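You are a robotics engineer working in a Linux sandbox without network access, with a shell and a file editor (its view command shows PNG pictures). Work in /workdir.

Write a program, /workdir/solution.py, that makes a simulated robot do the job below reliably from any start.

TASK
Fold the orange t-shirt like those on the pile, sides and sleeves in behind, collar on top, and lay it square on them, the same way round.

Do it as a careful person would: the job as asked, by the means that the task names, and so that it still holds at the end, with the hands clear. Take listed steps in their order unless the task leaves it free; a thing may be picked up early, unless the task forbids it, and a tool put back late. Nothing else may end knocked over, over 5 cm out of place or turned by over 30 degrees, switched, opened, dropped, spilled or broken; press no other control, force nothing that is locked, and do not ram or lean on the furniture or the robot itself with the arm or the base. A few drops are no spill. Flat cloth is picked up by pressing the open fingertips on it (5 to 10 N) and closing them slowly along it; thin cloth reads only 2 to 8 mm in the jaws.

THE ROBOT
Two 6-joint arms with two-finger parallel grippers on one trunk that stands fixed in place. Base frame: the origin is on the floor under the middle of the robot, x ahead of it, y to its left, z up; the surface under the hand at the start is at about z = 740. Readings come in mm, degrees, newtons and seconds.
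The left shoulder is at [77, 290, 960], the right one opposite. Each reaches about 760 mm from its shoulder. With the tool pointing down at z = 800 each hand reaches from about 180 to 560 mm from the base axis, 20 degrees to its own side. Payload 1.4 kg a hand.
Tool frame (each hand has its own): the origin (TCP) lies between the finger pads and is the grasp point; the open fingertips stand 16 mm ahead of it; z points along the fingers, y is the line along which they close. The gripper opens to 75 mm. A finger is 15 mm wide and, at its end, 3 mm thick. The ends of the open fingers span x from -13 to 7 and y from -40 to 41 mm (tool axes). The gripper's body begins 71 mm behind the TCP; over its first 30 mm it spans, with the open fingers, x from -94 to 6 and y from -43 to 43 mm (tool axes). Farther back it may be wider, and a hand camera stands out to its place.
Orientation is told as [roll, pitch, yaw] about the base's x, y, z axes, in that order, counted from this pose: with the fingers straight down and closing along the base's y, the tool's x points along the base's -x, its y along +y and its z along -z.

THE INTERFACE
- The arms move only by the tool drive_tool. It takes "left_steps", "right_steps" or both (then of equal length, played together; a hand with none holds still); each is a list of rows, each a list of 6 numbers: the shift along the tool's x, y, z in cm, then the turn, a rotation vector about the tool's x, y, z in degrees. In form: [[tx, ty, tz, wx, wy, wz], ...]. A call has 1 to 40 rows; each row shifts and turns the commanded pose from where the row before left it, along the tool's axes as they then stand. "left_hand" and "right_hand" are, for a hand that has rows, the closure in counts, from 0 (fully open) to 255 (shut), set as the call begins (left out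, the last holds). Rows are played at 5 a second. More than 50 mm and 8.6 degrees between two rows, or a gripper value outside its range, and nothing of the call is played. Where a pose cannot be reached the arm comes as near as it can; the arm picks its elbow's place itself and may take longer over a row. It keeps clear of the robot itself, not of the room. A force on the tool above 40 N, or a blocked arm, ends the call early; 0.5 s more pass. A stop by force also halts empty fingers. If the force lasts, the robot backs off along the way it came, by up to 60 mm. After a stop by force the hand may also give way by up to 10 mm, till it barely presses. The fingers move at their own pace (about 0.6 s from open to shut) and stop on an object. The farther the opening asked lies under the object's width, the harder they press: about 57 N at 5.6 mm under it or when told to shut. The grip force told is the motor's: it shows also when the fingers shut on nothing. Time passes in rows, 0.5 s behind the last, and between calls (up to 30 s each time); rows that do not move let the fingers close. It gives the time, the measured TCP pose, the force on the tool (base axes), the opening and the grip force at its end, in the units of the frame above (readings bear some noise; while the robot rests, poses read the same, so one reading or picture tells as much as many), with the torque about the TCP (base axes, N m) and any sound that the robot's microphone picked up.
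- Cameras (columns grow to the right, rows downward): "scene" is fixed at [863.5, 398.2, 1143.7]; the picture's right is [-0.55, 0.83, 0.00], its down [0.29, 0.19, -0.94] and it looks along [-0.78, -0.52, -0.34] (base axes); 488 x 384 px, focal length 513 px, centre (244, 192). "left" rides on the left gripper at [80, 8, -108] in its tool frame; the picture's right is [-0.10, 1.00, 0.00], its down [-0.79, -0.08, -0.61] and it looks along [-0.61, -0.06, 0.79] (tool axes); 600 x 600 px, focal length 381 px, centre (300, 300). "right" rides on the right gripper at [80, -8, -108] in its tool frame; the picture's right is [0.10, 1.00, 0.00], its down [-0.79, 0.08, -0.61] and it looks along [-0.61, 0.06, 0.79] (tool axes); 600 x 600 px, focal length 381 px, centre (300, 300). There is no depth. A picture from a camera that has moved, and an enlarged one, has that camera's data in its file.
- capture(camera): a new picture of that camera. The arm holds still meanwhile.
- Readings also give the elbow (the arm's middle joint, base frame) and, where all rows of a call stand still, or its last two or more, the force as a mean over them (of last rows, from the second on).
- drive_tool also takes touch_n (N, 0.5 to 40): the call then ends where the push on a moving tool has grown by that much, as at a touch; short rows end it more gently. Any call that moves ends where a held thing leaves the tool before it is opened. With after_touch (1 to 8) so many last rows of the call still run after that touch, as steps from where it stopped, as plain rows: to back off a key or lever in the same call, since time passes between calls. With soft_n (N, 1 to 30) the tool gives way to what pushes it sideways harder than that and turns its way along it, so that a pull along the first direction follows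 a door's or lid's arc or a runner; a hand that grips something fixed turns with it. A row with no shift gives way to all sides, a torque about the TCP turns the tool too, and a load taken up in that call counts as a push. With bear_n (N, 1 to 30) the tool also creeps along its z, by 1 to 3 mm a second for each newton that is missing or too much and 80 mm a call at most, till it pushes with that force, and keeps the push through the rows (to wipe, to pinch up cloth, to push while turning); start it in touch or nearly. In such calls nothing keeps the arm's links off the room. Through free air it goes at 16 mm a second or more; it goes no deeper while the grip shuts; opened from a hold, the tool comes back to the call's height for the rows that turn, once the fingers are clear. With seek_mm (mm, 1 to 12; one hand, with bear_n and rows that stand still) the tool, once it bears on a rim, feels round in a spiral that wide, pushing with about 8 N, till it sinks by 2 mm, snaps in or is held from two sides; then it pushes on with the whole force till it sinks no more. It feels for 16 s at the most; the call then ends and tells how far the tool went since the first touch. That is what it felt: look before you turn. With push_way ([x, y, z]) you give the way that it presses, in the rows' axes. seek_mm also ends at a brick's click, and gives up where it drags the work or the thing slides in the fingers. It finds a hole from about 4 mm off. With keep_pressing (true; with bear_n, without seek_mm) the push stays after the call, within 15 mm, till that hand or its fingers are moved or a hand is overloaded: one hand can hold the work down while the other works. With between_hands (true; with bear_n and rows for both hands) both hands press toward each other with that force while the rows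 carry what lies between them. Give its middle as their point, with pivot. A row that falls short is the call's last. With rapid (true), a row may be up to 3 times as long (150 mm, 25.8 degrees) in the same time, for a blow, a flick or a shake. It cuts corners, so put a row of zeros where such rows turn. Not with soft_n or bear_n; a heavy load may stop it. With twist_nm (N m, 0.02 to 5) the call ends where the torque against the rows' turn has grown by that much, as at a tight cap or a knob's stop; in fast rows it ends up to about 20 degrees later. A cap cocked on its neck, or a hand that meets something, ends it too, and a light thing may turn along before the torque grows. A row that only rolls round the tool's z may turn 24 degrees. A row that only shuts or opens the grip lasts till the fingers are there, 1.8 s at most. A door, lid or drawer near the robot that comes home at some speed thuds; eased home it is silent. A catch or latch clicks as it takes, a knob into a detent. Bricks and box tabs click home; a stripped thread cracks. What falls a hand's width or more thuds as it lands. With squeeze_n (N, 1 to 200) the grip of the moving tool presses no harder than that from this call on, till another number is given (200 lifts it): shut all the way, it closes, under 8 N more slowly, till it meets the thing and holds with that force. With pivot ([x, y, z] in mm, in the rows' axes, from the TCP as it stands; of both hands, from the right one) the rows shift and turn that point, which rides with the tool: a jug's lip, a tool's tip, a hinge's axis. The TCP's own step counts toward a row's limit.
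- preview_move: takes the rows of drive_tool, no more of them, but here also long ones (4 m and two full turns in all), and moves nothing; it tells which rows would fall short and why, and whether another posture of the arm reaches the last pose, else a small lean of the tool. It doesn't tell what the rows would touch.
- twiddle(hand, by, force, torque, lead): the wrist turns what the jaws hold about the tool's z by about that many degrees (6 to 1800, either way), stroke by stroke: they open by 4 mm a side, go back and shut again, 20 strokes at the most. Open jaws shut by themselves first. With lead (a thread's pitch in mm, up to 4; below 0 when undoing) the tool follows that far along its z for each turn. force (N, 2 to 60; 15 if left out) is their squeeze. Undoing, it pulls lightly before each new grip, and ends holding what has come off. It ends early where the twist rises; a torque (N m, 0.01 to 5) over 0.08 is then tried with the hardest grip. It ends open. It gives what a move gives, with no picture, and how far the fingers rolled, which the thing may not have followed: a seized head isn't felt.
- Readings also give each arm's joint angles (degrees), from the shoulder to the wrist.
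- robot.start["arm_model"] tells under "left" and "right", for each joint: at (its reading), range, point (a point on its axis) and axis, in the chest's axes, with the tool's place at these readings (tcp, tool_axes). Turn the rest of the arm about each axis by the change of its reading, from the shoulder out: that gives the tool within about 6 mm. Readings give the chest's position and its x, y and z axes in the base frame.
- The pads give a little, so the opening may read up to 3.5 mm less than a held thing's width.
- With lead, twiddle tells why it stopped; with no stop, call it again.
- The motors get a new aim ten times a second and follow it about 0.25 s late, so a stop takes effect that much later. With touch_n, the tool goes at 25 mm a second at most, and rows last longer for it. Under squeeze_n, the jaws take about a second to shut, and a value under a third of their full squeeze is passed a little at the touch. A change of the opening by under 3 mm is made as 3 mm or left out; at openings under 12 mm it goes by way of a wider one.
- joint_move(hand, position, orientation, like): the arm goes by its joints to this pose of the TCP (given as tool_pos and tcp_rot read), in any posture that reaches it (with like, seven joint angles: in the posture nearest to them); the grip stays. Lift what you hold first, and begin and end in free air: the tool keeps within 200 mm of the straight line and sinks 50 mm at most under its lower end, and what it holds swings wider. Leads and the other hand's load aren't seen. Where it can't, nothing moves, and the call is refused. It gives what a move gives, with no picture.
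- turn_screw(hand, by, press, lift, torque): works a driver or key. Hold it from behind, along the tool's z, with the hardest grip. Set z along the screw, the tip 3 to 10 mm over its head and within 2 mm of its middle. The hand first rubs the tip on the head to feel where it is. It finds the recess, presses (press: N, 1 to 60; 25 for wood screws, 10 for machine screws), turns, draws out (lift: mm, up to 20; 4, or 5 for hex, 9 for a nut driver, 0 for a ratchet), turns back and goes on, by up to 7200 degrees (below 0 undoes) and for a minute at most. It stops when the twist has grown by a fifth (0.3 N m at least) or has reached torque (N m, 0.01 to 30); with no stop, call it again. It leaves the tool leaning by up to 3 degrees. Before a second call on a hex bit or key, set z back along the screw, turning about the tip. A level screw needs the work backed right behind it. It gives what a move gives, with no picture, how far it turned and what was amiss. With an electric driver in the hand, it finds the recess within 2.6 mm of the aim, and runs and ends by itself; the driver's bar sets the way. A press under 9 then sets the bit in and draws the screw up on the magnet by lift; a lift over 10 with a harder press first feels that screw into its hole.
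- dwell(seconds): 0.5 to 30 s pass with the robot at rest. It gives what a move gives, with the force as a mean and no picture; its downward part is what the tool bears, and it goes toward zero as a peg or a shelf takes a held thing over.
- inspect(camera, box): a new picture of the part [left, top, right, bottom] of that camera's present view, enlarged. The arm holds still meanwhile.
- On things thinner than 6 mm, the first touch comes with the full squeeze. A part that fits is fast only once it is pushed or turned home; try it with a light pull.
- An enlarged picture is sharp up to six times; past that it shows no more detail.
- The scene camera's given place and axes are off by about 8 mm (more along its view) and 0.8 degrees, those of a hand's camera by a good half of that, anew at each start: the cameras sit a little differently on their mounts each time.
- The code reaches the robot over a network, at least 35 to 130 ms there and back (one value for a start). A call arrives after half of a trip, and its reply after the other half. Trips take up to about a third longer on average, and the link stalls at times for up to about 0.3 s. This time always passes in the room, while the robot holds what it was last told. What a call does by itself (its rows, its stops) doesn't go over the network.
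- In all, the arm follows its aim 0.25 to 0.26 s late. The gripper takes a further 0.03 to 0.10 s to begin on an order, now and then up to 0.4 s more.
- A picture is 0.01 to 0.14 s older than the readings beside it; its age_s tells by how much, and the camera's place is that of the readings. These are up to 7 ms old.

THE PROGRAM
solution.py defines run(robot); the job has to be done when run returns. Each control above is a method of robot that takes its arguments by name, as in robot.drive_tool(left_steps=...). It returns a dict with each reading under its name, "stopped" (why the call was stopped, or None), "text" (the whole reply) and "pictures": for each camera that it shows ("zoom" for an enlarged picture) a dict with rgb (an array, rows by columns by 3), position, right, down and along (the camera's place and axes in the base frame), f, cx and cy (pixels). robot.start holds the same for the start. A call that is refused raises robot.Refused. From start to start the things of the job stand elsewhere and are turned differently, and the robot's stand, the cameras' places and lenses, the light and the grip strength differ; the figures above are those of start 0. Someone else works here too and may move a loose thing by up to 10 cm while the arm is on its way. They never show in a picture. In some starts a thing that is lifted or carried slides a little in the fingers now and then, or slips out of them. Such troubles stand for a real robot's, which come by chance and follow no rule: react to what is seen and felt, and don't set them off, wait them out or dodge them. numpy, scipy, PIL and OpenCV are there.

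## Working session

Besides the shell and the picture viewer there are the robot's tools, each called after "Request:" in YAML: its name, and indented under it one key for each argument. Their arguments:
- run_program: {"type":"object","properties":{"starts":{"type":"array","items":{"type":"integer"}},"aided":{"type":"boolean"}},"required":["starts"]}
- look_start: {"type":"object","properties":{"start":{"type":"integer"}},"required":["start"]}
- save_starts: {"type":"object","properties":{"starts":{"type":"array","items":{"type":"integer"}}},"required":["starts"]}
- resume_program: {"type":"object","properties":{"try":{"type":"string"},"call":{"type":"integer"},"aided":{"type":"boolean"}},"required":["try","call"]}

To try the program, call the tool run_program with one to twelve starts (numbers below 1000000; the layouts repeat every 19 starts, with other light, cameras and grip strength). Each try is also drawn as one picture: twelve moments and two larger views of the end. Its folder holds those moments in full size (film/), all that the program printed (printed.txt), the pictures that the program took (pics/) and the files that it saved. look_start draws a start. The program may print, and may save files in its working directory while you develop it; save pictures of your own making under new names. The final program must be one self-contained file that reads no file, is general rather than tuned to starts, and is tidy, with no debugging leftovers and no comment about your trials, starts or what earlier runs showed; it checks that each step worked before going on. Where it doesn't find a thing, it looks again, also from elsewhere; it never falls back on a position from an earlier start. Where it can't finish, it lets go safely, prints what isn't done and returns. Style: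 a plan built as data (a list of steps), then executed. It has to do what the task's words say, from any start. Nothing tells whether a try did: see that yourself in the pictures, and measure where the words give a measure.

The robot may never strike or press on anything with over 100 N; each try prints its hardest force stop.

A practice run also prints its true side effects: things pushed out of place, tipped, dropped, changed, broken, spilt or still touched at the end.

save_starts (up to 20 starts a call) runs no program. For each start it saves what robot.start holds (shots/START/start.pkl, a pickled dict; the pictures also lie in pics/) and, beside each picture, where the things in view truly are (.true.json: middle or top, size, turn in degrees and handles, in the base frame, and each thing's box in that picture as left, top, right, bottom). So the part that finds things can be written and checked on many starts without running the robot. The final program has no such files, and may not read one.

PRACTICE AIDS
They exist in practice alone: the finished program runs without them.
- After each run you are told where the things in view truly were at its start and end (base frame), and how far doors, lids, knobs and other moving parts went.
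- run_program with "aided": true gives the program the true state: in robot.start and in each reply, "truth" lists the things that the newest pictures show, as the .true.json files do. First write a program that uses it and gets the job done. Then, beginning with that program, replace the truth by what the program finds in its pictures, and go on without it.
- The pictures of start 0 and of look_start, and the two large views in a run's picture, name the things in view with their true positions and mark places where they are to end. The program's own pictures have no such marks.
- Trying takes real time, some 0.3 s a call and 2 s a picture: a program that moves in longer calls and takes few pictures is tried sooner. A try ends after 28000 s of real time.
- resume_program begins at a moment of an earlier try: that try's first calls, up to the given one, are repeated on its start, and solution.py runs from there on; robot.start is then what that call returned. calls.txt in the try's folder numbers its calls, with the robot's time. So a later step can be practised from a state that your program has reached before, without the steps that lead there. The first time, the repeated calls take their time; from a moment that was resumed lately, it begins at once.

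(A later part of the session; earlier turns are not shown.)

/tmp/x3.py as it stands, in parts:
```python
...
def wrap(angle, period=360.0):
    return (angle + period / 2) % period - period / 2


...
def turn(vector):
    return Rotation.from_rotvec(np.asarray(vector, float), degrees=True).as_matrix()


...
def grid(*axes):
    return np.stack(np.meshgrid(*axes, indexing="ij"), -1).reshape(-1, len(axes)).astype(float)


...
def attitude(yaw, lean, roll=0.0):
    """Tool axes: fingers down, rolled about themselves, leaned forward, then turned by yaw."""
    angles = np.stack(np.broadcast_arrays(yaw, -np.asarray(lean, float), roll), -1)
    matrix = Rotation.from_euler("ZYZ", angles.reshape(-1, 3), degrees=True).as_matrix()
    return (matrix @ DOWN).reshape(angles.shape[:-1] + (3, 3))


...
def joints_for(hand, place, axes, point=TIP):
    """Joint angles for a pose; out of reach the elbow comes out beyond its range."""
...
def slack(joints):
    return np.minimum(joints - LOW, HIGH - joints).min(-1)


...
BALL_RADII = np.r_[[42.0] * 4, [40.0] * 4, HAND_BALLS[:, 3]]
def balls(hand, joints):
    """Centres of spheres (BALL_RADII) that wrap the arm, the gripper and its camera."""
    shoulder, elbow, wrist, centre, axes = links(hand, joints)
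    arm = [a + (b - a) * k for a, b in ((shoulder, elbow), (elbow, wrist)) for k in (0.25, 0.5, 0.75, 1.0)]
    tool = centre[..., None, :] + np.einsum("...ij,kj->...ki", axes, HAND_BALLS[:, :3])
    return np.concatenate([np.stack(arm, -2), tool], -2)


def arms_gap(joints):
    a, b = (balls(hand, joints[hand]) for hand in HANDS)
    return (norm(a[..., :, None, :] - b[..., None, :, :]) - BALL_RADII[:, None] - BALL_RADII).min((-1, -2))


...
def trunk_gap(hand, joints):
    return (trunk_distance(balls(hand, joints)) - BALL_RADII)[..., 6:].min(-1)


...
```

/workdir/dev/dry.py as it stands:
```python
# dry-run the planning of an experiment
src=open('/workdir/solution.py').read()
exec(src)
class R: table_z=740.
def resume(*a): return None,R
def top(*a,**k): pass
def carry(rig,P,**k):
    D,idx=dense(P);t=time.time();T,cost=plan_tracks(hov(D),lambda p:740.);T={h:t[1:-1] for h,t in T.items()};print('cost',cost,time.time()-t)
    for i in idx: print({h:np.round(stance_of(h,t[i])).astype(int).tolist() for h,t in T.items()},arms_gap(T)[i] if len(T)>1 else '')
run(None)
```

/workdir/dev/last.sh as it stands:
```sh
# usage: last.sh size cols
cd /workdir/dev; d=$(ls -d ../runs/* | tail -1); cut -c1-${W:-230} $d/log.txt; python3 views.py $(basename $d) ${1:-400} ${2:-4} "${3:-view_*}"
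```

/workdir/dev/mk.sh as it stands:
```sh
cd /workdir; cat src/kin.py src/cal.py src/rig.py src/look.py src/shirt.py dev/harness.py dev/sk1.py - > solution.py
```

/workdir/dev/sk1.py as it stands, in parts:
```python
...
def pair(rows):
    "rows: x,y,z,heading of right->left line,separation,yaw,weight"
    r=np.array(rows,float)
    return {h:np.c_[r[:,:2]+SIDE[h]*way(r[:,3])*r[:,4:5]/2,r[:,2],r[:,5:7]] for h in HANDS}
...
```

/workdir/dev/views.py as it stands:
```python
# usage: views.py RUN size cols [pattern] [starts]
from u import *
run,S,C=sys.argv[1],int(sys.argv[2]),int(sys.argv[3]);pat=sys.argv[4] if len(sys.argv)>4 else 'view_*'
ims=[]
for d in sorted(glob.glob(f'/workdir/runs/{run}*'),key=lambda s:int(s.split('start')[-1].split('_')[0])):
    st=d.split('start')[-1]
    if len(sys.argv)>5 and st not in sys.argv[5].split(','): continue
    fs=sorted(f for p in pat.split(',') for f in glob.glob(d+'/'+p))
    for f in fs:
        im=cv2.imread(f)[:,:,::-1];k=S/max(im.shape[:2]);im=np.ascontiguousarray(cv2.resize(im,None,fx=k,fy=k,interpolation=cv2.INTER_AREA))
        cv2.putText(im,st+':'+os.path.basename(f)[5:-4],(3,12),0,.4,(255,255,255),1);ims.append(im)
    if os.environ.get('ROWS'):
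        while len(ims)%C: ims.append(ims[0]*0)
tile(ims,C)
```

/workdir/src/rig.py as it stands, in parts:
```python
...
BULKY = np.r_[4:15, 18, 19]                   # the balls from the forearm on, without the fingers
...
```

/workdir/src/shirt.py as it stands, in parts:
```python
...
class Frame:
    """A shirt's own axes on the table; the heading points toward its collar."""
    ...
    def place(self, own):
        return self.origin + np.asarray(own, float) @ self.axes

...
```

Request:
resume_program:
  try: "019_start19"
  call: 72
  aided: true

```text
start 19: the program ran to its end; ended at 203 s after 37 calls; force stops 0; side effects: none; picture: runs/021_start19/film.png
truly, at the start (base frame, mm): orange t-shirt middle [498.0, 46.0, 766.0], its own corners (two of the hem, then the upper outer ends) [[516.0, 40.0, 741.0], [480.0, 96.0, 741.0], [457.0, 132.0, 745.0], [565.0, -26.0, 741.0]], the middle of its top edge [494.0, 161.0, 741.0], 24% lying open; folded orange t-shirt middle [463.0, -353.0, 771.0], turned -89.0 degrees; folded orange t-shirt middle [461.0, -350.0, 750.0], turned -91.0 degrees
truly, at the end (base frame, mm): orange t-shirt middle [467.0, 185.0, 751.0], its own corners (two of the hem, then the upper outer ends) [[330.0, 166.0, 742.0], [403.0, -24.0, 745.0], [536.0, 274.0, 741.0], [508.0, 234.0, 741.0]], the middle of its top edge [520.0, 326.0, 742.0], 48% lying open
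```

```bash
cd /workdir; W=150 sh dev/last.sh 400 4
```

```text
[ 17.2  35.1 112.4  22.7  88.2 -10.1] [ -2.6  33.  159.2 -58.1  67.4  69.6] [  9.4  37.  110.1  32.9  90.   71.9] 52.23560653916611 741.3708638261573
74 real 9 sim 161.5  | l32 [383 200 811  65  -3] off [-1 -4  5] F [ 0.1 -0.1  0.3] w 43.8 | r32 [341  19 868 -74 -64] off [-4  5  8] F [-0.2  1.   0.4
75 real 11 sim 162.9  | l4 [380 200 760  64  -3] off [-4 -4  2] F [-1.7  0.4  2.2] w 43.8
76 real 17 sim 164.3  | l4 [425 181 768  64  -2] off [-1 -2  7] F [-2.2  0.   0.7] w 43.8
78 real 31 sim 165.9  | l3 [425 181 767  64  -3] off [-1 -2  6] F [-0.6  0.3  0.4] w 3.6
79 real 38 sim 166.9  | l2 [427 180 847  64  -2] off [-2 -3 -2] F [ 1.1  0.4 -1.9] w 3.6
WIDTH scoop 3.6
81 real 49 sim 168.2  | l2 [428 181 778  64  -1] off [ 4 -3  7] F [-1.6 -1.  -0.3] w 3.6
82 real 58 sim 169.3  | l2 [428 179 778  64  -1] off [ 3 -4  6] F [-0.1 -0.   0.5] w 39.6
83 real 66 sim 170.5  | l3 [384 200 824  64  -2] off [ 0 -5  2] F [ 0.4 -0.7 -1.6] w 39.6
85 real 70 sim 174.0  | l14 [397 195 803 -27  10] off [ 0 -3  4] F [-1.7  0.6  0. ] w 69.6 | r14 [341  18 867 -74 -64] off [-4  5  7] F [-0.4 -0.6  1.
86 real 73 sim 174.7  | l1 [395 193 771 -27  10] off [ 1 -6  9] F [0.6 1.1 0.9] w 69.6
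87 real 80 sim 175.9  | l3 [391 193 743 -27  10] off [ 5 -9 16] F [-0.2  0.   6.1] w 69.6
88 real 128 sim 182.1  | l4 [390 191 741 -27  10] off [  4 -11  14] F [-0.5 -0.   5. ] w 6.9
89 real 135 sim 183.0  | l2 [392 192 757 -27  10] off [-7 -6 -3] F [-0.1 -0.1 -1.4] w 6.9
90 real 141 sim 184.0  | l2 [394 193 823 -27  10] off [-6 -5 -3] F [-0.4 -0.3  0.2] w 6.9
WIDTH along 6.9
92 real 150 sim 185.0  | l2 [398 190 754 -27  11] off [ 3 -9  7] F [0.3 0.2 1.8] w 6.9
93 real 157 sim 186.2  | l2 [397 190 754 -27  11] off [ 3 -9  7] F [-0.5  0.1  0.9] w 39.9
94 real 163 sim 187.2  | l2 [396 193 800 -27  10] off [-4 -4 -6] F [ 0.8 -0.4 -0.5] w 39.9
96 real 173 sim 190.4  | l13 [394 194 804  63  -1] off [-2 -6  5] F [-1.9 -0.1 -0.5] w 50.1 | r13 [341  18 866 -74 -64] off [-4  4  7] F [-0.8  0.5  0
97 real 177 sim 191.2  | l1 [395 194 768  63  -1] off [ 2 -8  7] F [-0.3 -0.9  0.6] w 50.1
98 real 187 sim 192.3  | l3 [397 194 745  63  -1] off [ 11 -10  18] F [-1.2  0.1  6.6] w 49.8
99 real 209 sim 194.7  | l4 [403 190 745  63  -1] off [ 17 -14  19] F [ 0.5 -0.2  6.1] w 7.2
100 real 219 sim 195.7  | l2 [394 193 755  63  -1] off [-3 -7 -5] F [ 0.   0.1 -1. ] w 7.2
101 real 227 sim 196.6  | l2 [395 193 821  63  -1] off [-4 -6 -5] F [ 0.1  0.2 -0.5] w 7.2
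WIDTH cross 7.2
103 real 237 sim 197.7  | l2 [393 193 754  63  -1] off [ 0 -7  7] F [-0.1 -0.2  2.2] w 7.2
104 real 246 sim 198.8  | l2 [393 194 754  63  -1] off [ 0 -7  7] F [ 0.2 -0.2  1. ] w 40.2
105 real 253 sim 199.8  | l2 [395 194 803  63  -1] off [-4 -6 -3] F [ 1.4  0.3 -0.4] w 40.2
## end
107 real 258 sim 202.5  | l10 [ 351  285 1127  126  -38] off [ 0  0 -9] F [ 0.8 -1.1 -1.2] w 75.0 | r10 [ 339   64 1150  -74  -41] off [ 0 -1 -1] F [-
end {'name': 'orange t-shirt', 'centre': [467.0, 185.0, 751.0], 'corners': [[412.0, -31.0, 747.0], [630.0, 291.0, 751.0], [469.0, 347.0, 742.0], [309.
SAVED end call 109
cloth 69141.0 [532.1 367.1] 72.5 0.47 len [ 19. 320.] [ 34. 404.] [ 39. 366.] wid [-114.   76.] [-106.  109.] [-94. 134.] [-81. 144.] [-49.  85.]
```

View /workdir/pics/a.png

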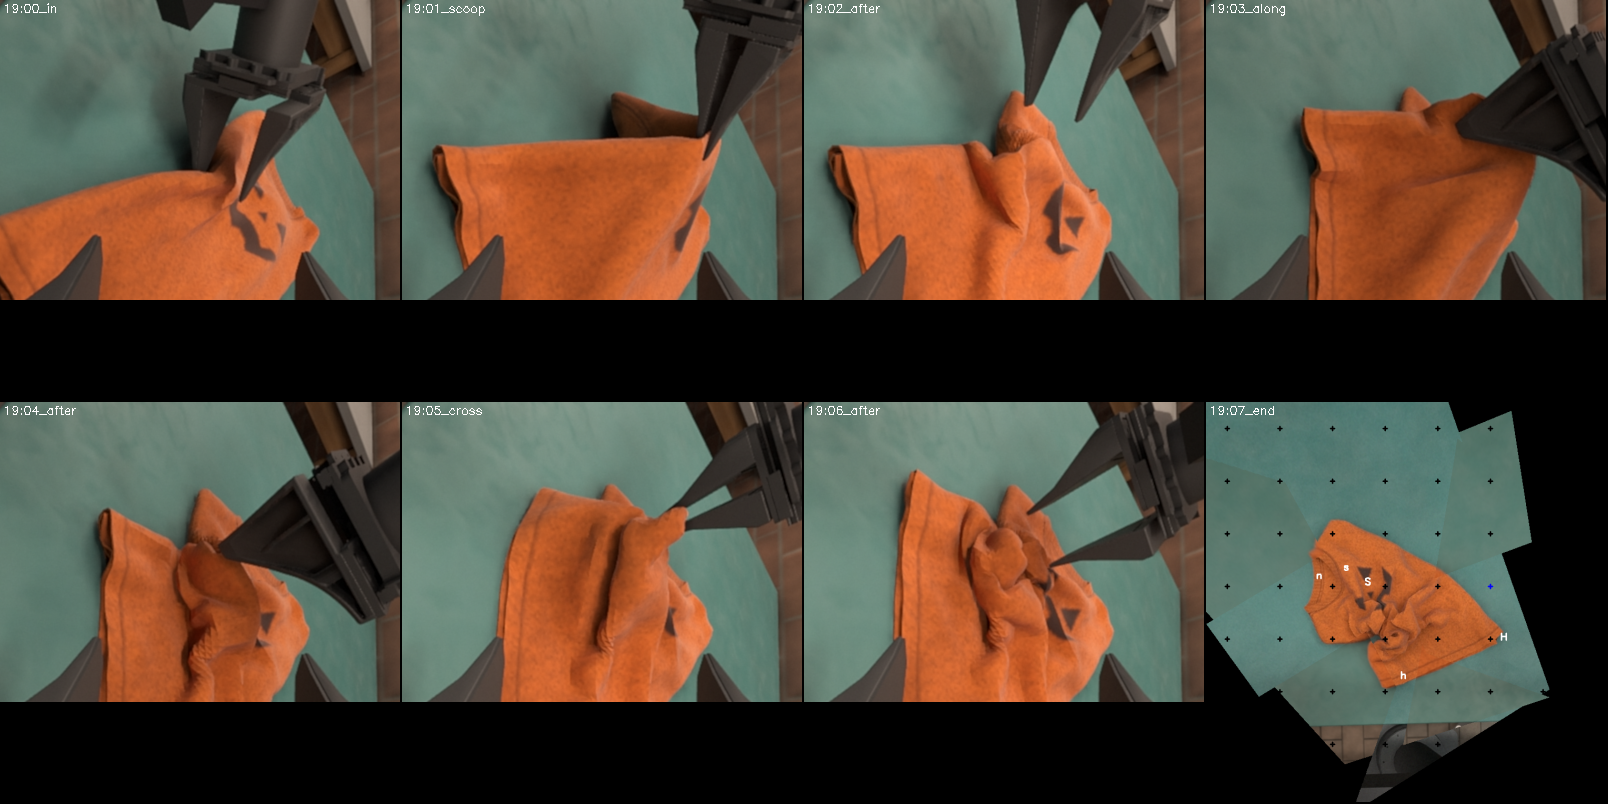

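```bash
cd /workdir; sh dev/mk.sh <<'E'
def run(robot):
    robot,rig=resume(robot,'019_start19','x2');z=rig.table_z
    f=Frame((579.4,358.9),65);L=f.place([218,110-14]);R=f.place([226,-85+8]);m=(L+R)/2
    P=pair([[*m,740,152.5,173,0,0],[*m,850,152.5,185,30,0],[470,120,990,140,190,20,0],[500,-150,1040,100,190,0,0],[545,-353,1030,95,190,0,0],[545,-353,990,95,190,0,0],[470,-353,900,91,190,0,0],[400,-353,835,91,190,0,0],[350,-353,806,91,190,0,0]])
    P['left'][0]=[*L,740,-27.5,3];P['right'][0]=[*R,740,62.5,1]
    P['left'][1:,3]=[-27,-40,-80,-85,-85,-89,-89,-89];P['right'][1:,3]=[62,50,10,5,5,1,1,1]
    for h in P: P[h][1:,4]=[.5,.2,.2,.1,.1,.2,.5,1]
    carry(rig,P,opening=50,release=25,stops=[2,4,6,8])
    top(rig,[463,-353],'end',160,220,55)
E
python3 dev/dry.py
```

```text
cost 9.990820666910565 0.2498455047607422
{'left': [400, 202, 740, -28, 31], 'right': [554, 122, 740, 62, 44]} 70.46065584767351
{'left': [395, 204, 850, -27, 24], 'right': [559, 119, 850, 62, 44]} 69.07963873326095
{'left': [397, 181, 990, -40, 24], 'right': [543, 59, 990, 50, 44]} 74.38426982333719
{'left': [484, -56, 1040, -50, 44], 'right': [516, -244, 1040, 10, 38]} 93.51950149872576
{'left': [537, -258, 1030, -55, 80], 'right': [553, -448, 1030, 5, 44]} 139.6540364920107
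{'left': [537, -258, 990, -55, 80], 'right': [553, -448, 990, 5, 38]} 139.88656981965195
{'left': [468, -258, 900, -74, 67], 'right': [472, -448, 900, 1, 24]} 139.27224766535463
{'left': [398, -258, 835, -89, 55], 'right': [402, -448, 835, 1, 8]} 130.07758984059635
{'left': [348, -258, 806, -89, 44], 'right': [352, -448, 806, 1, 0]} 111.20710413488351
```

Request:
resume_program:
  try: "019_start19"
  call: 72
  aided: true

```text
start 19: the program ran to its end; ended at 183 s after 27 calls; force stops 0; side effects: none; picture: runs/022_start19/film.png
truly, at the start (base frame, mm): orange t-shirt middle [498.0, 46.0, 766.0], its own corners (two of the hem, then the upper outer ends) [[516.0, 40.0, 741.0], [480.0, 96.0, 741.0], [457.0, 132.0, 745.0], [565.0, -26.0, 741.0]], the middle of its top edge [494.0, 161.0, 741.0], 24% lying open; folded orange t-shirt middle [463.0, -353.0, 771.0], turned -89.0 degrees; folded orange t-shirt middle [461.0, -350.0, 750.0], turned -91.0 degrees
truly, at the end (base frame, mm): orange t-shirt middle [407.0, -367.0, 787.0], its own corners (two of the hem, then the upper outer ends) [[500.0, -293.0, 783.0], [425.0, -470.0, 742.0], [486.0, -433.0, 782.0], [447.0, -359.0, 786.0]], the middle of its top edge [526.0, -347.0, 784.0], 34% lying open
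```

```bash
cd /workdir; W=190 sh dev/last.sh 480 3
```

```text
cost 9.990820666910565 {'left': [[400, 202, 740, -28, 31], [395, 204, 850, -27, 24], [397, 181, 990, -40, 24], [484, -56, 1040, -50, 44], [537, -258, 1030, -55, 80], [537, -258, 990, -55, 80
74 real 7 sim 159.7  | l23 [397 200 801 -27  38] off [ 0 -3  6] F [-0.9  0.4  1.1] w 49.8 | r23 [545 123 803  62  44] off [-10   1   6] F [-4.6 -1.7  0. ] w 50.1
75 real 9 sim 160.5  | l1 [397 200 766 -27  32] off [-4 -2  3] F [-3.   1.2  1. ] w 49.8 | r1 [546 126 774  62  45] off [-5  7 16] F [-1.1 -2.2  1.1] w 50.1
76 real 17 sim 161.9  | l3 [400 197 742 -27  32] off [14 -9 18] F [-2.1  1.2  9.8] w 49.8 | r3 [545 126 745  62  45] off [10 19 47] F [-1.7 -1.4  5.3] w 50.1
77 real 35 sim 164.2  | l4 [403 195 743 -27  33] off [ 18 -11  18] F [-1.   0.5  6.9] w 5.7 | r4 [545 129 745  63  45] off [10 22 47] F [-1.9 -1.   5.7] w 3.3
78 real 44 sim 165.2  | l2 [399 196 755 -27  32] off [-4 -5 -3] F [ 0.  -0.7 -1.1] w 5.7 | r2 [543 128 752  63  45] off [-11   6 -10] F [ 3.1  1.8 -1.2] w 3.3
79 real 60 sim 167.5  | l6 [401 175 995 -39  26] off [ 4 -4  2] F [ 0.5 -0.7 -1.3] w 5.1 | r6 [529  72 992  52  44] off [-14  15  -5] F [-0.4  1.2 -1.1] w 3.3
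83 real 89 sim 171.0  | l13 [ 528 -264 1031  -56   80] off [-8 -4  4] F [-3.5  0.3 -0.6] w 5.1 | r13 [ 546 -425 1027    7   43] off [-8 23  1] F [1.3 3.2 1.5] w 3.0
87 real 109 sim 173.0  | l6 [ 464 -266  897  -74   67] off [-4 -8  0] F [ 3.4 -6.  -1. ] w 5.1 | r6 [ 463 -429  897    3   23] off [-7 20 -5] F [2.1 2.  1.2] w 3.0
91 real 132 sim 175.1  | l6 [ 350 -269  823  -89   47] off [  2 -10  22] F [ 0.4 -1.1 -1.3] w 4.8 | r6 [ 344 -432  808    1    0] off [-2 15  6] F [1.3 1.2 0.2] w 3.0
95 real 147 sim 176.5  | l2 [ 347 -265  819  -89   45] off [-1 -6 18] F [-1.5  2.4 -0.2] w 24.9 | r2 [ 341 -441  807    1   -1] off [-6  7  5] F [0.  0.6 0.7] w 24.9
96 real 153 sim 177.6  | l2 [ 348 -262  862  -89   44] off [ -1  -2 -12] F [-0.7  0.5 -0.1] w 24.9 | r2 [ 344 -447  866    1    8] off [-5  1 -2] F [-0.3 -1.2 -0.8] w 24.9
## end
97 real 161 sim 182.9  | l22 [ 339   92 1315   99  -61] off [4 2 3] F [1.2 0.4 2.5] w 74.4 | r22 [ 318 -416 1178 -155  -35] off [-3 -4 -4] F [ 0.7  0.  -1.8] w 75.0
end {'name': 'orange t-shirt', 'centre': [407.0, -367.0, 787.0], 'corners': [[304.0, -453.0, 768.0], [515.0, -464.0, 775.0], [515.0, -252.0, 789.0], [328.0, -258.0, 805.0]], 'top_z': 819.0, 
SAVED end call 99
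```

View /workdir/pics/a.png

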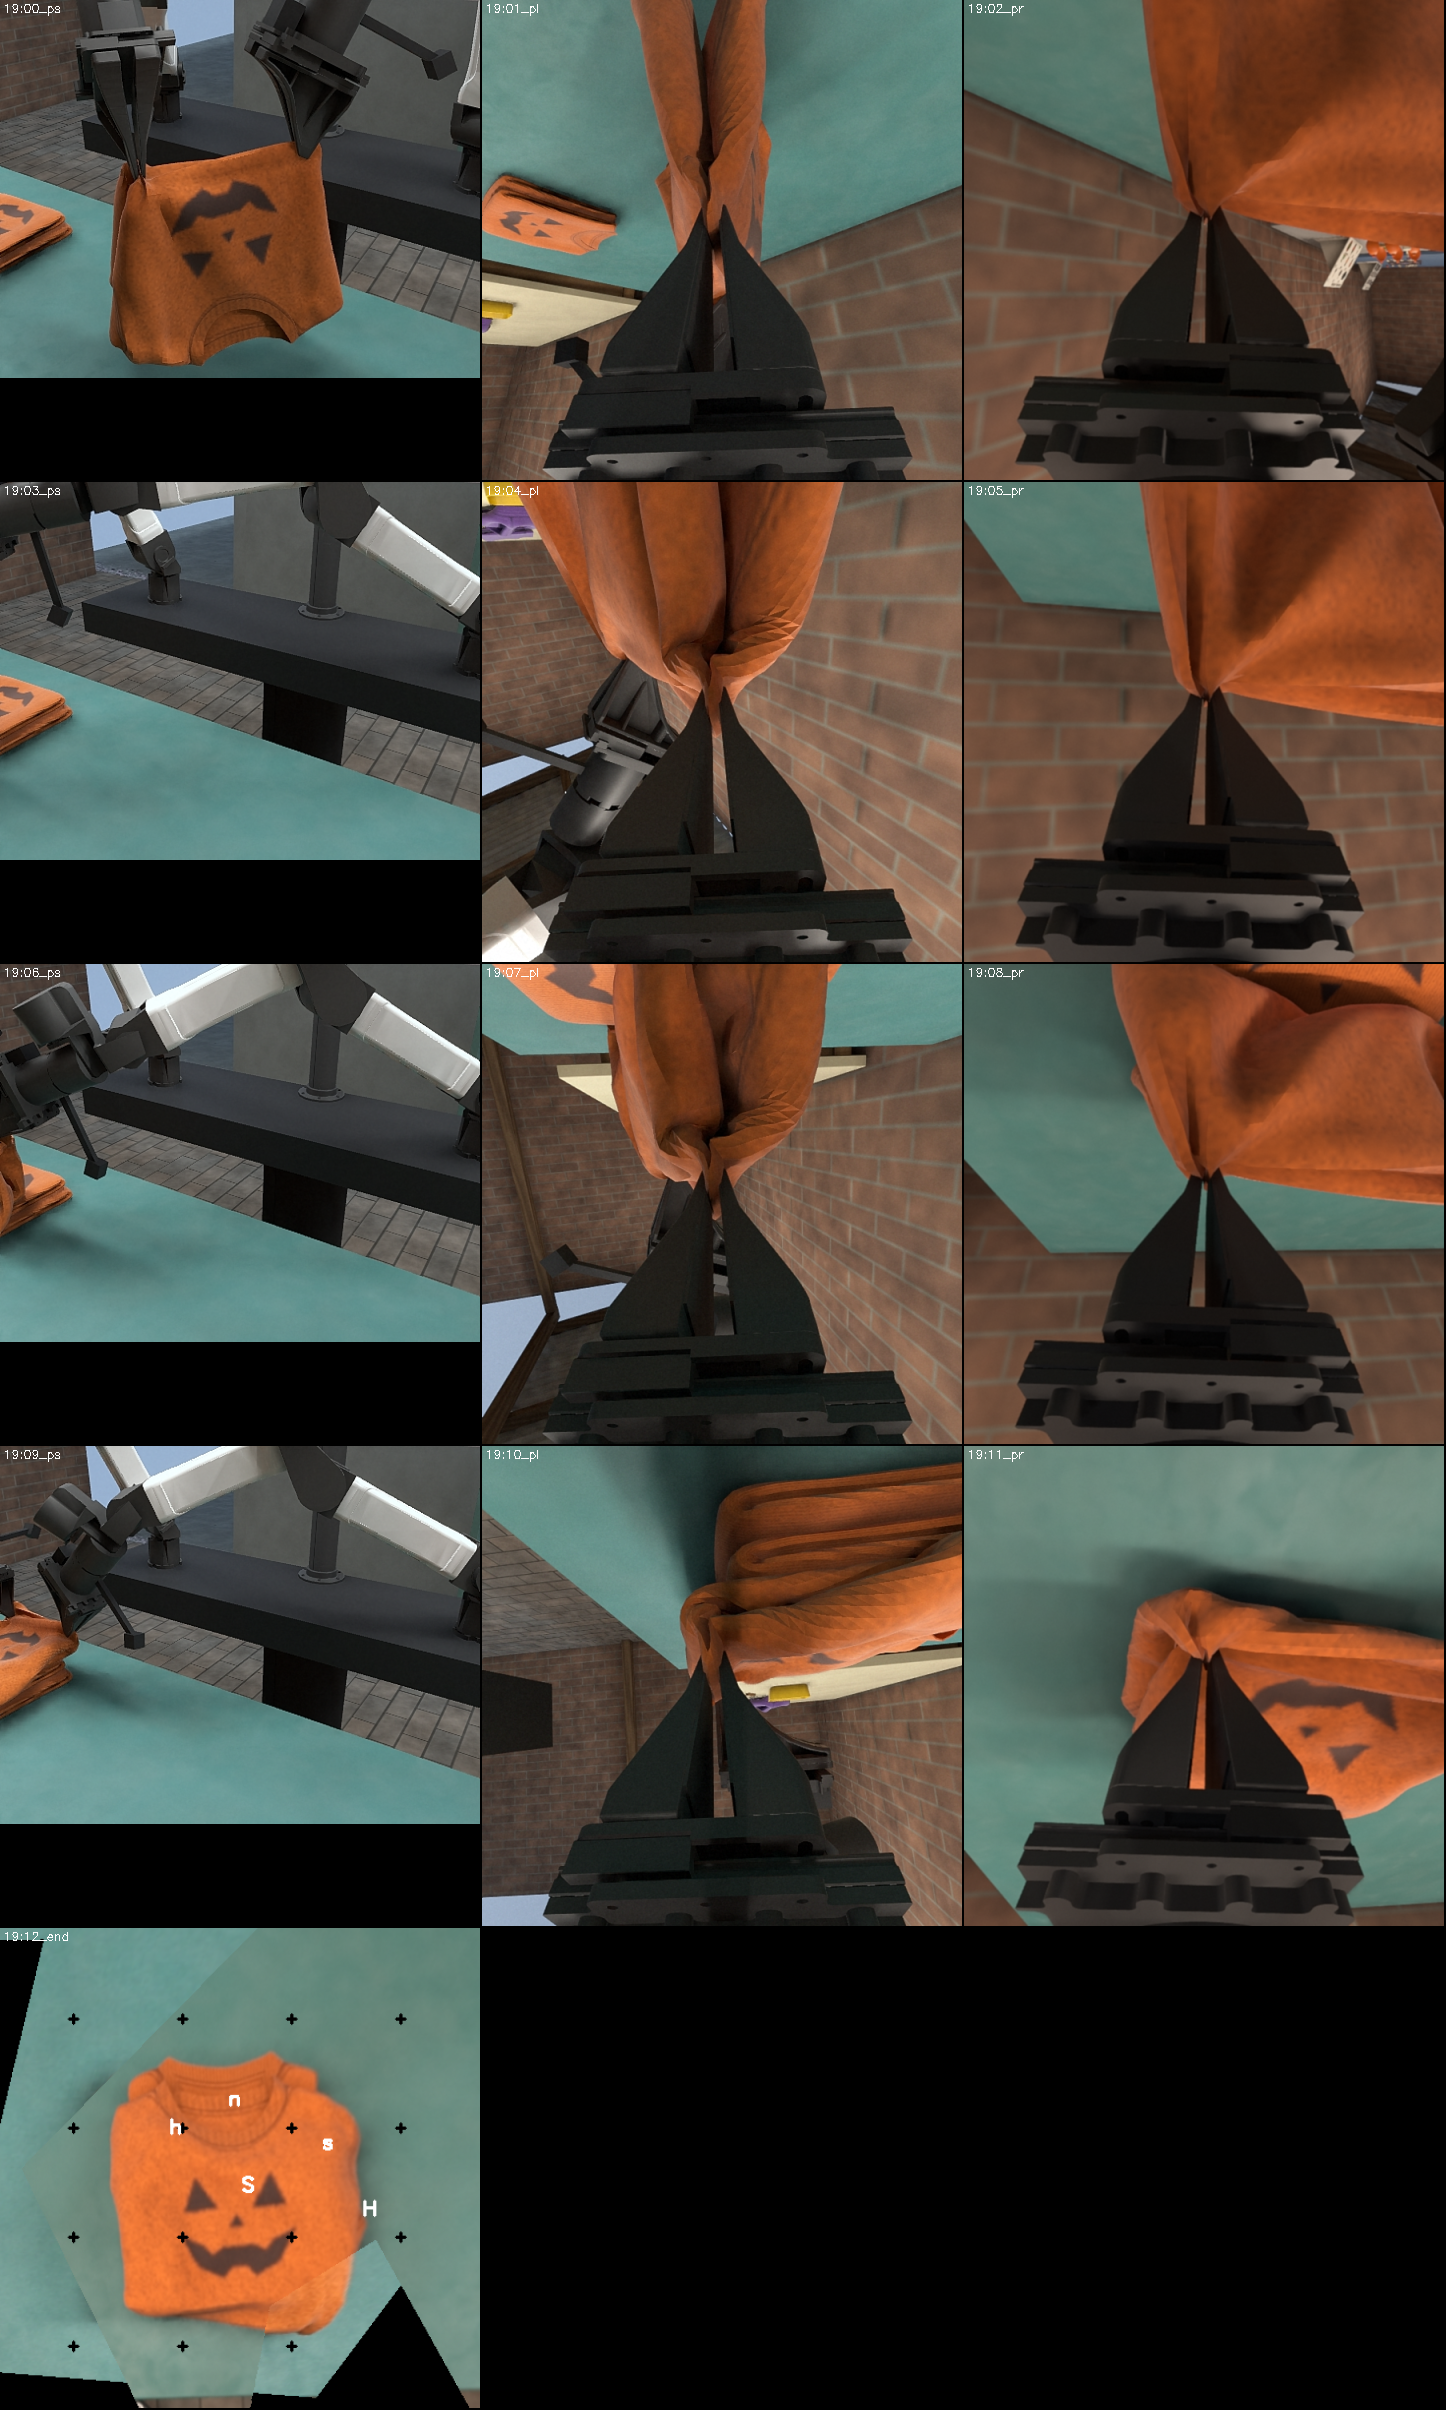

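```bash
cd /workdir
cat > dev/reach.py <<'E'
import os;os.environ['MODS']='kin cal rig look shirt'
from u import *
TL=grid([-30,-20,-10,0,10,20,30,150,160,170,180,190,200,210],[-40,-30,-15,0,10,20,30,38,44])
def opts(h,p,yaw):
    q=joints_for(h,np.r_[p,740.],attitude(yaw+TL[:,0],TL[:,1]));q2=joints_for(h,np.r_[p,800.],attitude(yaw+TL[:,0],TL[:,1]))
    ok=(slack(q)>6)&(slack(q2)>4)
    if not ok.any(): return None
    ok[ok]&=trunk_gap(h,q[ok])>48
    if not ok.any(): return None
    return q[ok],np.abs(wrap(TL[ok,0],180))
def paircost(a,b,yaw):
    best=99
    for l,r in((a,b),(b,a)):
        L,R=opts('left',l,yaw),opts('right',r,yaw)
        if L is None or R is None: continue
        g=arms_gap({'left':L[0][:,None],'right':R[0][None]});c=np.maximum(L[1][:,None],R[1])+99*(g<55)
        best=min(best,c.min())
    return best
if __name__=='__main__':
  for th in(20,30,40,50,60,70,80,90,100,110,120,130,140,150):
    print('heading',th)
    for x in(540,480,420,360):
        s=f'{x}: '
        for y in range(300,-201,-50):
            f=Frame((x,y),th,(212,0))
            c=[paircost(f.place([45,k*85]),f.place([400,k*85]),th) for k in(1,-1)]+[paircost(f.place([215,72]),f.place([215,-72]),th+90)]
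            s+=''.join('-' if v>=99 else str(int(v/10)) for v in c)+' '
        print(s)
E
cd dev; python3 reach.py
```

```text
heading 20
540: -1- 12- 1-- 0-3 0-3 0-2 0-2 1-1 3-1 --0 --0 
480: -1- -0- -02 -01 310 130 1-0 030 1-0 1-0 3-0 
420: -33 -21 -10 -10 -10 310 210 230 230 2-0 2-0 
360: --1 -30 -30 -20 -20 -20 -20 -20 -20 --0 --0 
heading 30
540: 02- 02- 0-- 0-- 0-- 0-3 0-3 0-3 1-3 3-3 --3 
480: -0- -0- -0- 302 212 031 0-0 0-0 0-0 1-0 2-0 
420: -1- -03 -01 -01 -00 300 210 230 1-0 2-0 2-0 
360: --2 --1 -30 -10 -20 -20 -20 -20 -30 --0 --0 
heading 40
540: 02- 02- 03- 0-- 0-- 0-- 0-- 0-- 1-- 2-- --- 
480: 20- 20- 20- 00- 013 023 0-2 0-0 0-1 0-1 1-1 
420: -0- -0- -03 -02 -01 -00 110 130 1-0 1-0 2-0 
360: -1- -12 -01 -00 -00 -00 -00 -10 -20 --0 --0 
heading 50
540: 02- 02- 03- 03- 0-- 0-- 0-- 0-- 1-- 2-- 3-- 
480: 10- 00- 00- 00- 013 023 03- 0-3 0-3 0-3 2-3 
420: -0- -0- -0- -03 -03 101 010 030 0-0 0-0 0-0 
360: -0- -0- -02 -02 -01 -01 -01 -11 -21 --1 --1 
heading 60
540: 02- 02- 02- 03- 0-- 0-- 0-- 0-- 1-- 2-- 3-- 
480: 00- 00- 00- 00- 013 023 03- 0-- 0-- 0-- 1-- 
420: 20- 10- 10- 00- 00- 003 011 022 031 0-1 0-1 
360: -0- -0- -0- -03 -03 -02 -02 -02 -22 -22 -23 
heading 70
540: 02- 02- 02- 03- 03- 0-- 0-- 0-- 0-- 0-- 1-- 
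480: 00- 00- 00- 003 013 023 03- 03- 0-3 0-3 0-- 
420: 00- 00- 00- 00- 00- 00- 01- 013 022 022 032 
360: -0- -0- -0- -0- -0- 103 103 103 103 103 11- 
heading 80
540: 03- 01- 02- 02- 03- 03- 0-- 0-- 0-- 0-- 0-- 
480: 00- 00- 00- 003 013 023 02- 013 023 023 03- 
420: 00- 00- 00- 00- 00- 00- 00- 00- 00- 003 003 
360: -0- -0- 10- 10- 00- 00- 00- 00- 00- 00- 00- 
heading 90
540: 0-- 0-- 03- 02- 02- 02- 02- 02- 02- 03- 0-- 
480: 02- 01- 00- 003 003 003 00- 003 003 003 01- 
420: 00- 00- 00- 00- 00- 00- 00- 00- 00- 00- 00- 
360: 00- 00- 00- 00- 00- 00- 00- 00- 00- 00- 00- 
heading 100
540: 0-- 0-- 0-- 0-- 0-- 0-- 0-- 0-- 03- 02- 02- 
480: 0-- 0-- 03- 023 023 023 02- 023 013 003 00- 
420: 03- 01- 003 00- 00- 00- 00- 00- 00- 00- 00- 
360: 00- 00- 00- 00- 00- 00- 00- 00- 00- 00- 00- 
heading 110
540: 2-- 1-- 1-- 0-- 0-- 0-- 0-- 0-- 03- 03- 02- 
480: 0-- 0-- 0-3 0-3 0-3 03- 02- 023 013 00- 00- 
420: 0-3 0-2 032 022 023 023 01- 00- 00- 00- 00- 
360: 03- 02- 01- 00- 003 003 003 103 30- -0- -0- 
heading 120
540: --- --- 3-- 2-- 1-- 0-- 0-- 0-- 0-- 03- 03- 
480: 2-- 2-- 1-- 0-- 0-- 0-- 03- 023 013 00- 00- 
420: 0-2 0-1 0-1 0-1 031 022 011 00- 00- 00- 00- 
360: 2-2 2-2 222 222 222 202 202 -02 -02 -03 -0- 
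heading 130
540: --- --- 3-- 2-- 1-- 0-- 0-- 0-- 0-- 0-- 0-- 
480: --- 3-3 2-3 0-3 0-3 0-3 0-- 023 013 01- 00- 
420: 2-1 2-0 0-0 0-0 0-0 030 010 001 003 203 20- 
360: --1 --1 --1 --1 -21 -11 -01 -01 -01 -02 -03 
heading 140
540: --- --- --- 2-- 1-- 0-- 0-- 0-- 0-- 0-- 0-- 
480: --3 3-2 1-2 0-1 0-1 0-1 0-2 033 023 01- 00- 
420: --0 2-0 2-0 0-0 0-0 030 020 300 302 -02 -03 
360: --0 --0 --0 --0 -20 -10 -00 -00 -00 -00 -01 
heading 150
540: --- --- --3 --3 2-3 1-3 0-3 0-3 0-- 0-- 0-- 
480: --2 --1 3-0 1-0 0-0 0-0 0-0 0-2 022 212 30- 
420: --0 2-0 2-0 2-0 1-0 1-0 120 300 -00 -01 -01 
360: --0 --0 --0 --0 -20 -10 -00 -00 -00 -00 -00 
```

```bash
cd /workdir/dev; cat > reach2.py <<'E'
from reach import *
AL=grid(np.arange(-45,46,15),[-40,-25,0,20,44],[-40,-20,0,20,40])
def free(h,p,yaw):
    Q=[]
    for fl in(0,180):
        A=attitude(yaw+fl+AL[:,0],AL[:,1])@turn(np.outer(AL[:,2],[1,0,0]))
        q=joints_for(h,np.r_[p,748.],A);q=q[slack(q)>5]
        if len(q): q=q[(trunk_gap(h,q)>44)&((balls(h,q)[:,BULKY,2]-BALL_RADII[BULKY]).min(1)>749)]
        Q.append(q)
    return np.vstack(Q)
def seq(a,b,yaw):
    best=99
    for l,r in((a,b),(b,a)):
        L,R=opts('left',l,yaw),opts('right',r,yaw)
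        if L is None or R is None: continue
        g=arms_gap({'left':L[0][:,None],'right':free('right',r,yaw)[None]}).max(1);best=min(best,max((L[1]+99*(g<55)).min(),R[1].min()))
        g=arms_gap({'right':R[0][:,None],'left':free('left',l,yaw)[None]}).max(1);best=min(best,max((R[1]+99*(g<55)).min(),L[1].min()))
    return best
for th in(40,50,60,70,80,90,100,110,120,130,140):
    print('heading',th)
    for x in(510,480,450,420,390,360):
        s=f'{x}: '
        for y in range(300,-201,-50):
            f=Frame((x,y),th,(212,0))
            c=[paircost(f.place([45,k*85]),f.place([400,k*85]),th) for k in(1,-1)]+[seq(f.place([215,72]),f.place([215,-72]),th+90)]
            s+=''.join('-' if v>=99 else str(int(v/10)) for v in c)+' '
        print(s)
E
python3 reach2.py
```

```text
heading 40
510: 10- 10- 01- 02- 033 0-2 0-1 0-0 0-0 1-0 3-0 
480: 20- 20- 20- 00- 012 021 0-0 0-0 0-0 0-0 1-0 
450: -0- -0- -0- 303 102 110 020 0-0 0-0 1-0 1-0 
420: -0- -0- -03 -02 -01 -00 110 130 1-0 1-0 2-0 
390: -0- -03 -02 -01 -00 -00 -00 -10 -30 --0 --0 
360: -1- -12 -01 -00 -00 -00 -00 -10 -20 --0 --0 
heading 50
510: 00- 01- 01- 02- 033 0-1 0-0 0-0 0-0 1-0 2-0 
480: 10- 00- 00- 00- 012 021 030 0-0 0-0 0-0 2-0 
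450: 20- 20- 10- 102 001 010 020 0-0 0-0 0-0 1-0 
420: -0- -0- -0- -02 -01 100 010 030 0-0 0-0 0-0 
390: -0- -0- -03 -02 -00 300 000 020 030 0-0 0-0 
360: -0- -0- -02 -01 -00 -00 -00 -10 -20 --0 --0 
heading 60
510: 00- 01- 00- 02- 022 030 0-0 0-0 0-0 1-0 2-0 
480: 00- 00- 00- 003 011 020 030 0-0 0-0 0-0 1-0 
450: 00- 00- 00- 002 001 010 020 030 0-0 0-0 0-0 
420: 20- 10- 10- 001 000 000 010 020 030 0-0 0-0 
390: -0- -0- -02 -01 300 000 000 020 020 030 0-0 
360: -0- -0- -03 -02 -02 -00 -00 -00 -20 -20 -23 
heading 70
510: 01- 00- 01- 012 020 020 0-0 0-0 0-0 0-0 0-0 
480: 00- 00- 00- 001 010 020 030 030 0-0 0-0 0-0 
450: 00- 00- 003 001 000 010 020 020 020 030 0-0 
420: 00- 00- 003 001 000 000 010 010 020 020 030 
390: -0- 00- 002 002 001 001 000 000 010 010 012 
360: -0- -0- -0- -03 -03 102 103 100 101 103 112 
heading 80
510: 01- 01- 013 010 020 030 020 020 030 0-0 0-0 
480: 00- 00- 002 000 010 020 020 010 020 020 030 
450: 00- 00- 002 000 000 000 000 010 010 010 020 
420: 00- 003 002 000 000 000 000 000 000 000 000 
390: 00- 00- 00- 003 003 002 002 002 002 001 003 
360: -0- -0- 10- 10- 00- 003 003 003 001 002 00- 
heading 90
510: 0-- 03- 021 010 010 010 010 010 010 010 021 
480: 02- 013 001 000 000 000 000 000 000 000 011 
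450: 01- 002 000 000 000 000 000 000 000 000 000 
420: 00- 002 002 000 000 000 000 000 000 000 002 
390: 00- 00- 00- 002 002 002 002 002 002 002 00- 
360: 00- 00- 00- 001 001 003 003 003 001 001 00- 
heading 100
510: 0-- 0-2 0-0 0-0 030 020 030 020 020 010 013 
480: 0-- 0-1 030 020 020 020 020 020 010 000 002 
450: 0-- 031 020 010 010 010 000 000 000 000 002 
420: 033 010 000 000 000 000 000 000 000 000 002 
390: 013 003 003 001 002 002 002 002 003 003 00- 
360: 00- 00- 00- 002 001 003 003 00- 00- 00- 00- 
heading 110
510: 1-- 0-1 0-0 0-0 0-0 0-0 0-0 020 020 012 01- 
480: 0-- 0-0 0-0 0-0 0-0 030 020 020 010 002 00- 
450: 0-2 0-0 0-0 030 030 030 020 010 000 001 003 
420: 0-1 0-0 030 020 020 020 010 000 000 001 003 
390: 0-2 032 012 010 010 000 000 000 001 002 003 
360: 03- 02- 012 003 001 000 002 102 30- -03 -0- 
heading 120
510: 3-- 2-0 2-0 1-0 0-0 0-0 0-0 031 022 02- 01- 
480: 2-1 2-0 1-0 0-0 0-0 0-0 030 020 012 00- 00- 
450: 1-0 1-0 0-0 0-0 0-0 030 020 010 001 003 00- 
420: 0-0 0-0 0-0 0-0 030 020 010 000 000 002 00- 
390: 0-1 0-1 0-0 030 030 010 000 000 -00 -01 -03 
360: 2-2 2-2 221 220 220 200 200 -01 -01 -01 -02 
heading 130
510: --- --0 2-0 1-0 0-0 0-0 0-0 0-1 033 02- 02- 
480: --0 3-0 2-0 0-0 0-0 0-0 0-0 021 012 01- 00- 
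450: --0 2-0 1-0 0-0 0-0 0-0 020 010 001 003 10- 
420: 2-0 2-0 0-0 0-0 0-0 030 010 000 001 202 20- 
390: 2-0 0-0 0-0 0-0 020 010 300 -00 -00 -02 -03 
360: --1 --1 --0 --0 -20 -10 -00 -00 -00 -02 -03 
heading 140
510: --- --0 3-0 1-0 0-0 0-0 0-1 0-2 0-- 03- 02- 
480: --0 3-0 1-0 0-0 0-0 0-0 0-0 031 023 01- 00- 
450: --0 3-0 1-0 0-0 0-0 0-0 030 011 102 203 30- 
420: --0 2-0 2-0 0-0 0-0 030 020 300 302 -02 -03 
390: 3-0 2-0 2-0 0-0 130 110 300 -00 -00 -01 -02 
360: --0 --0 --0 --0 -20 -10 -00 -00 -00 -00 -01 
```

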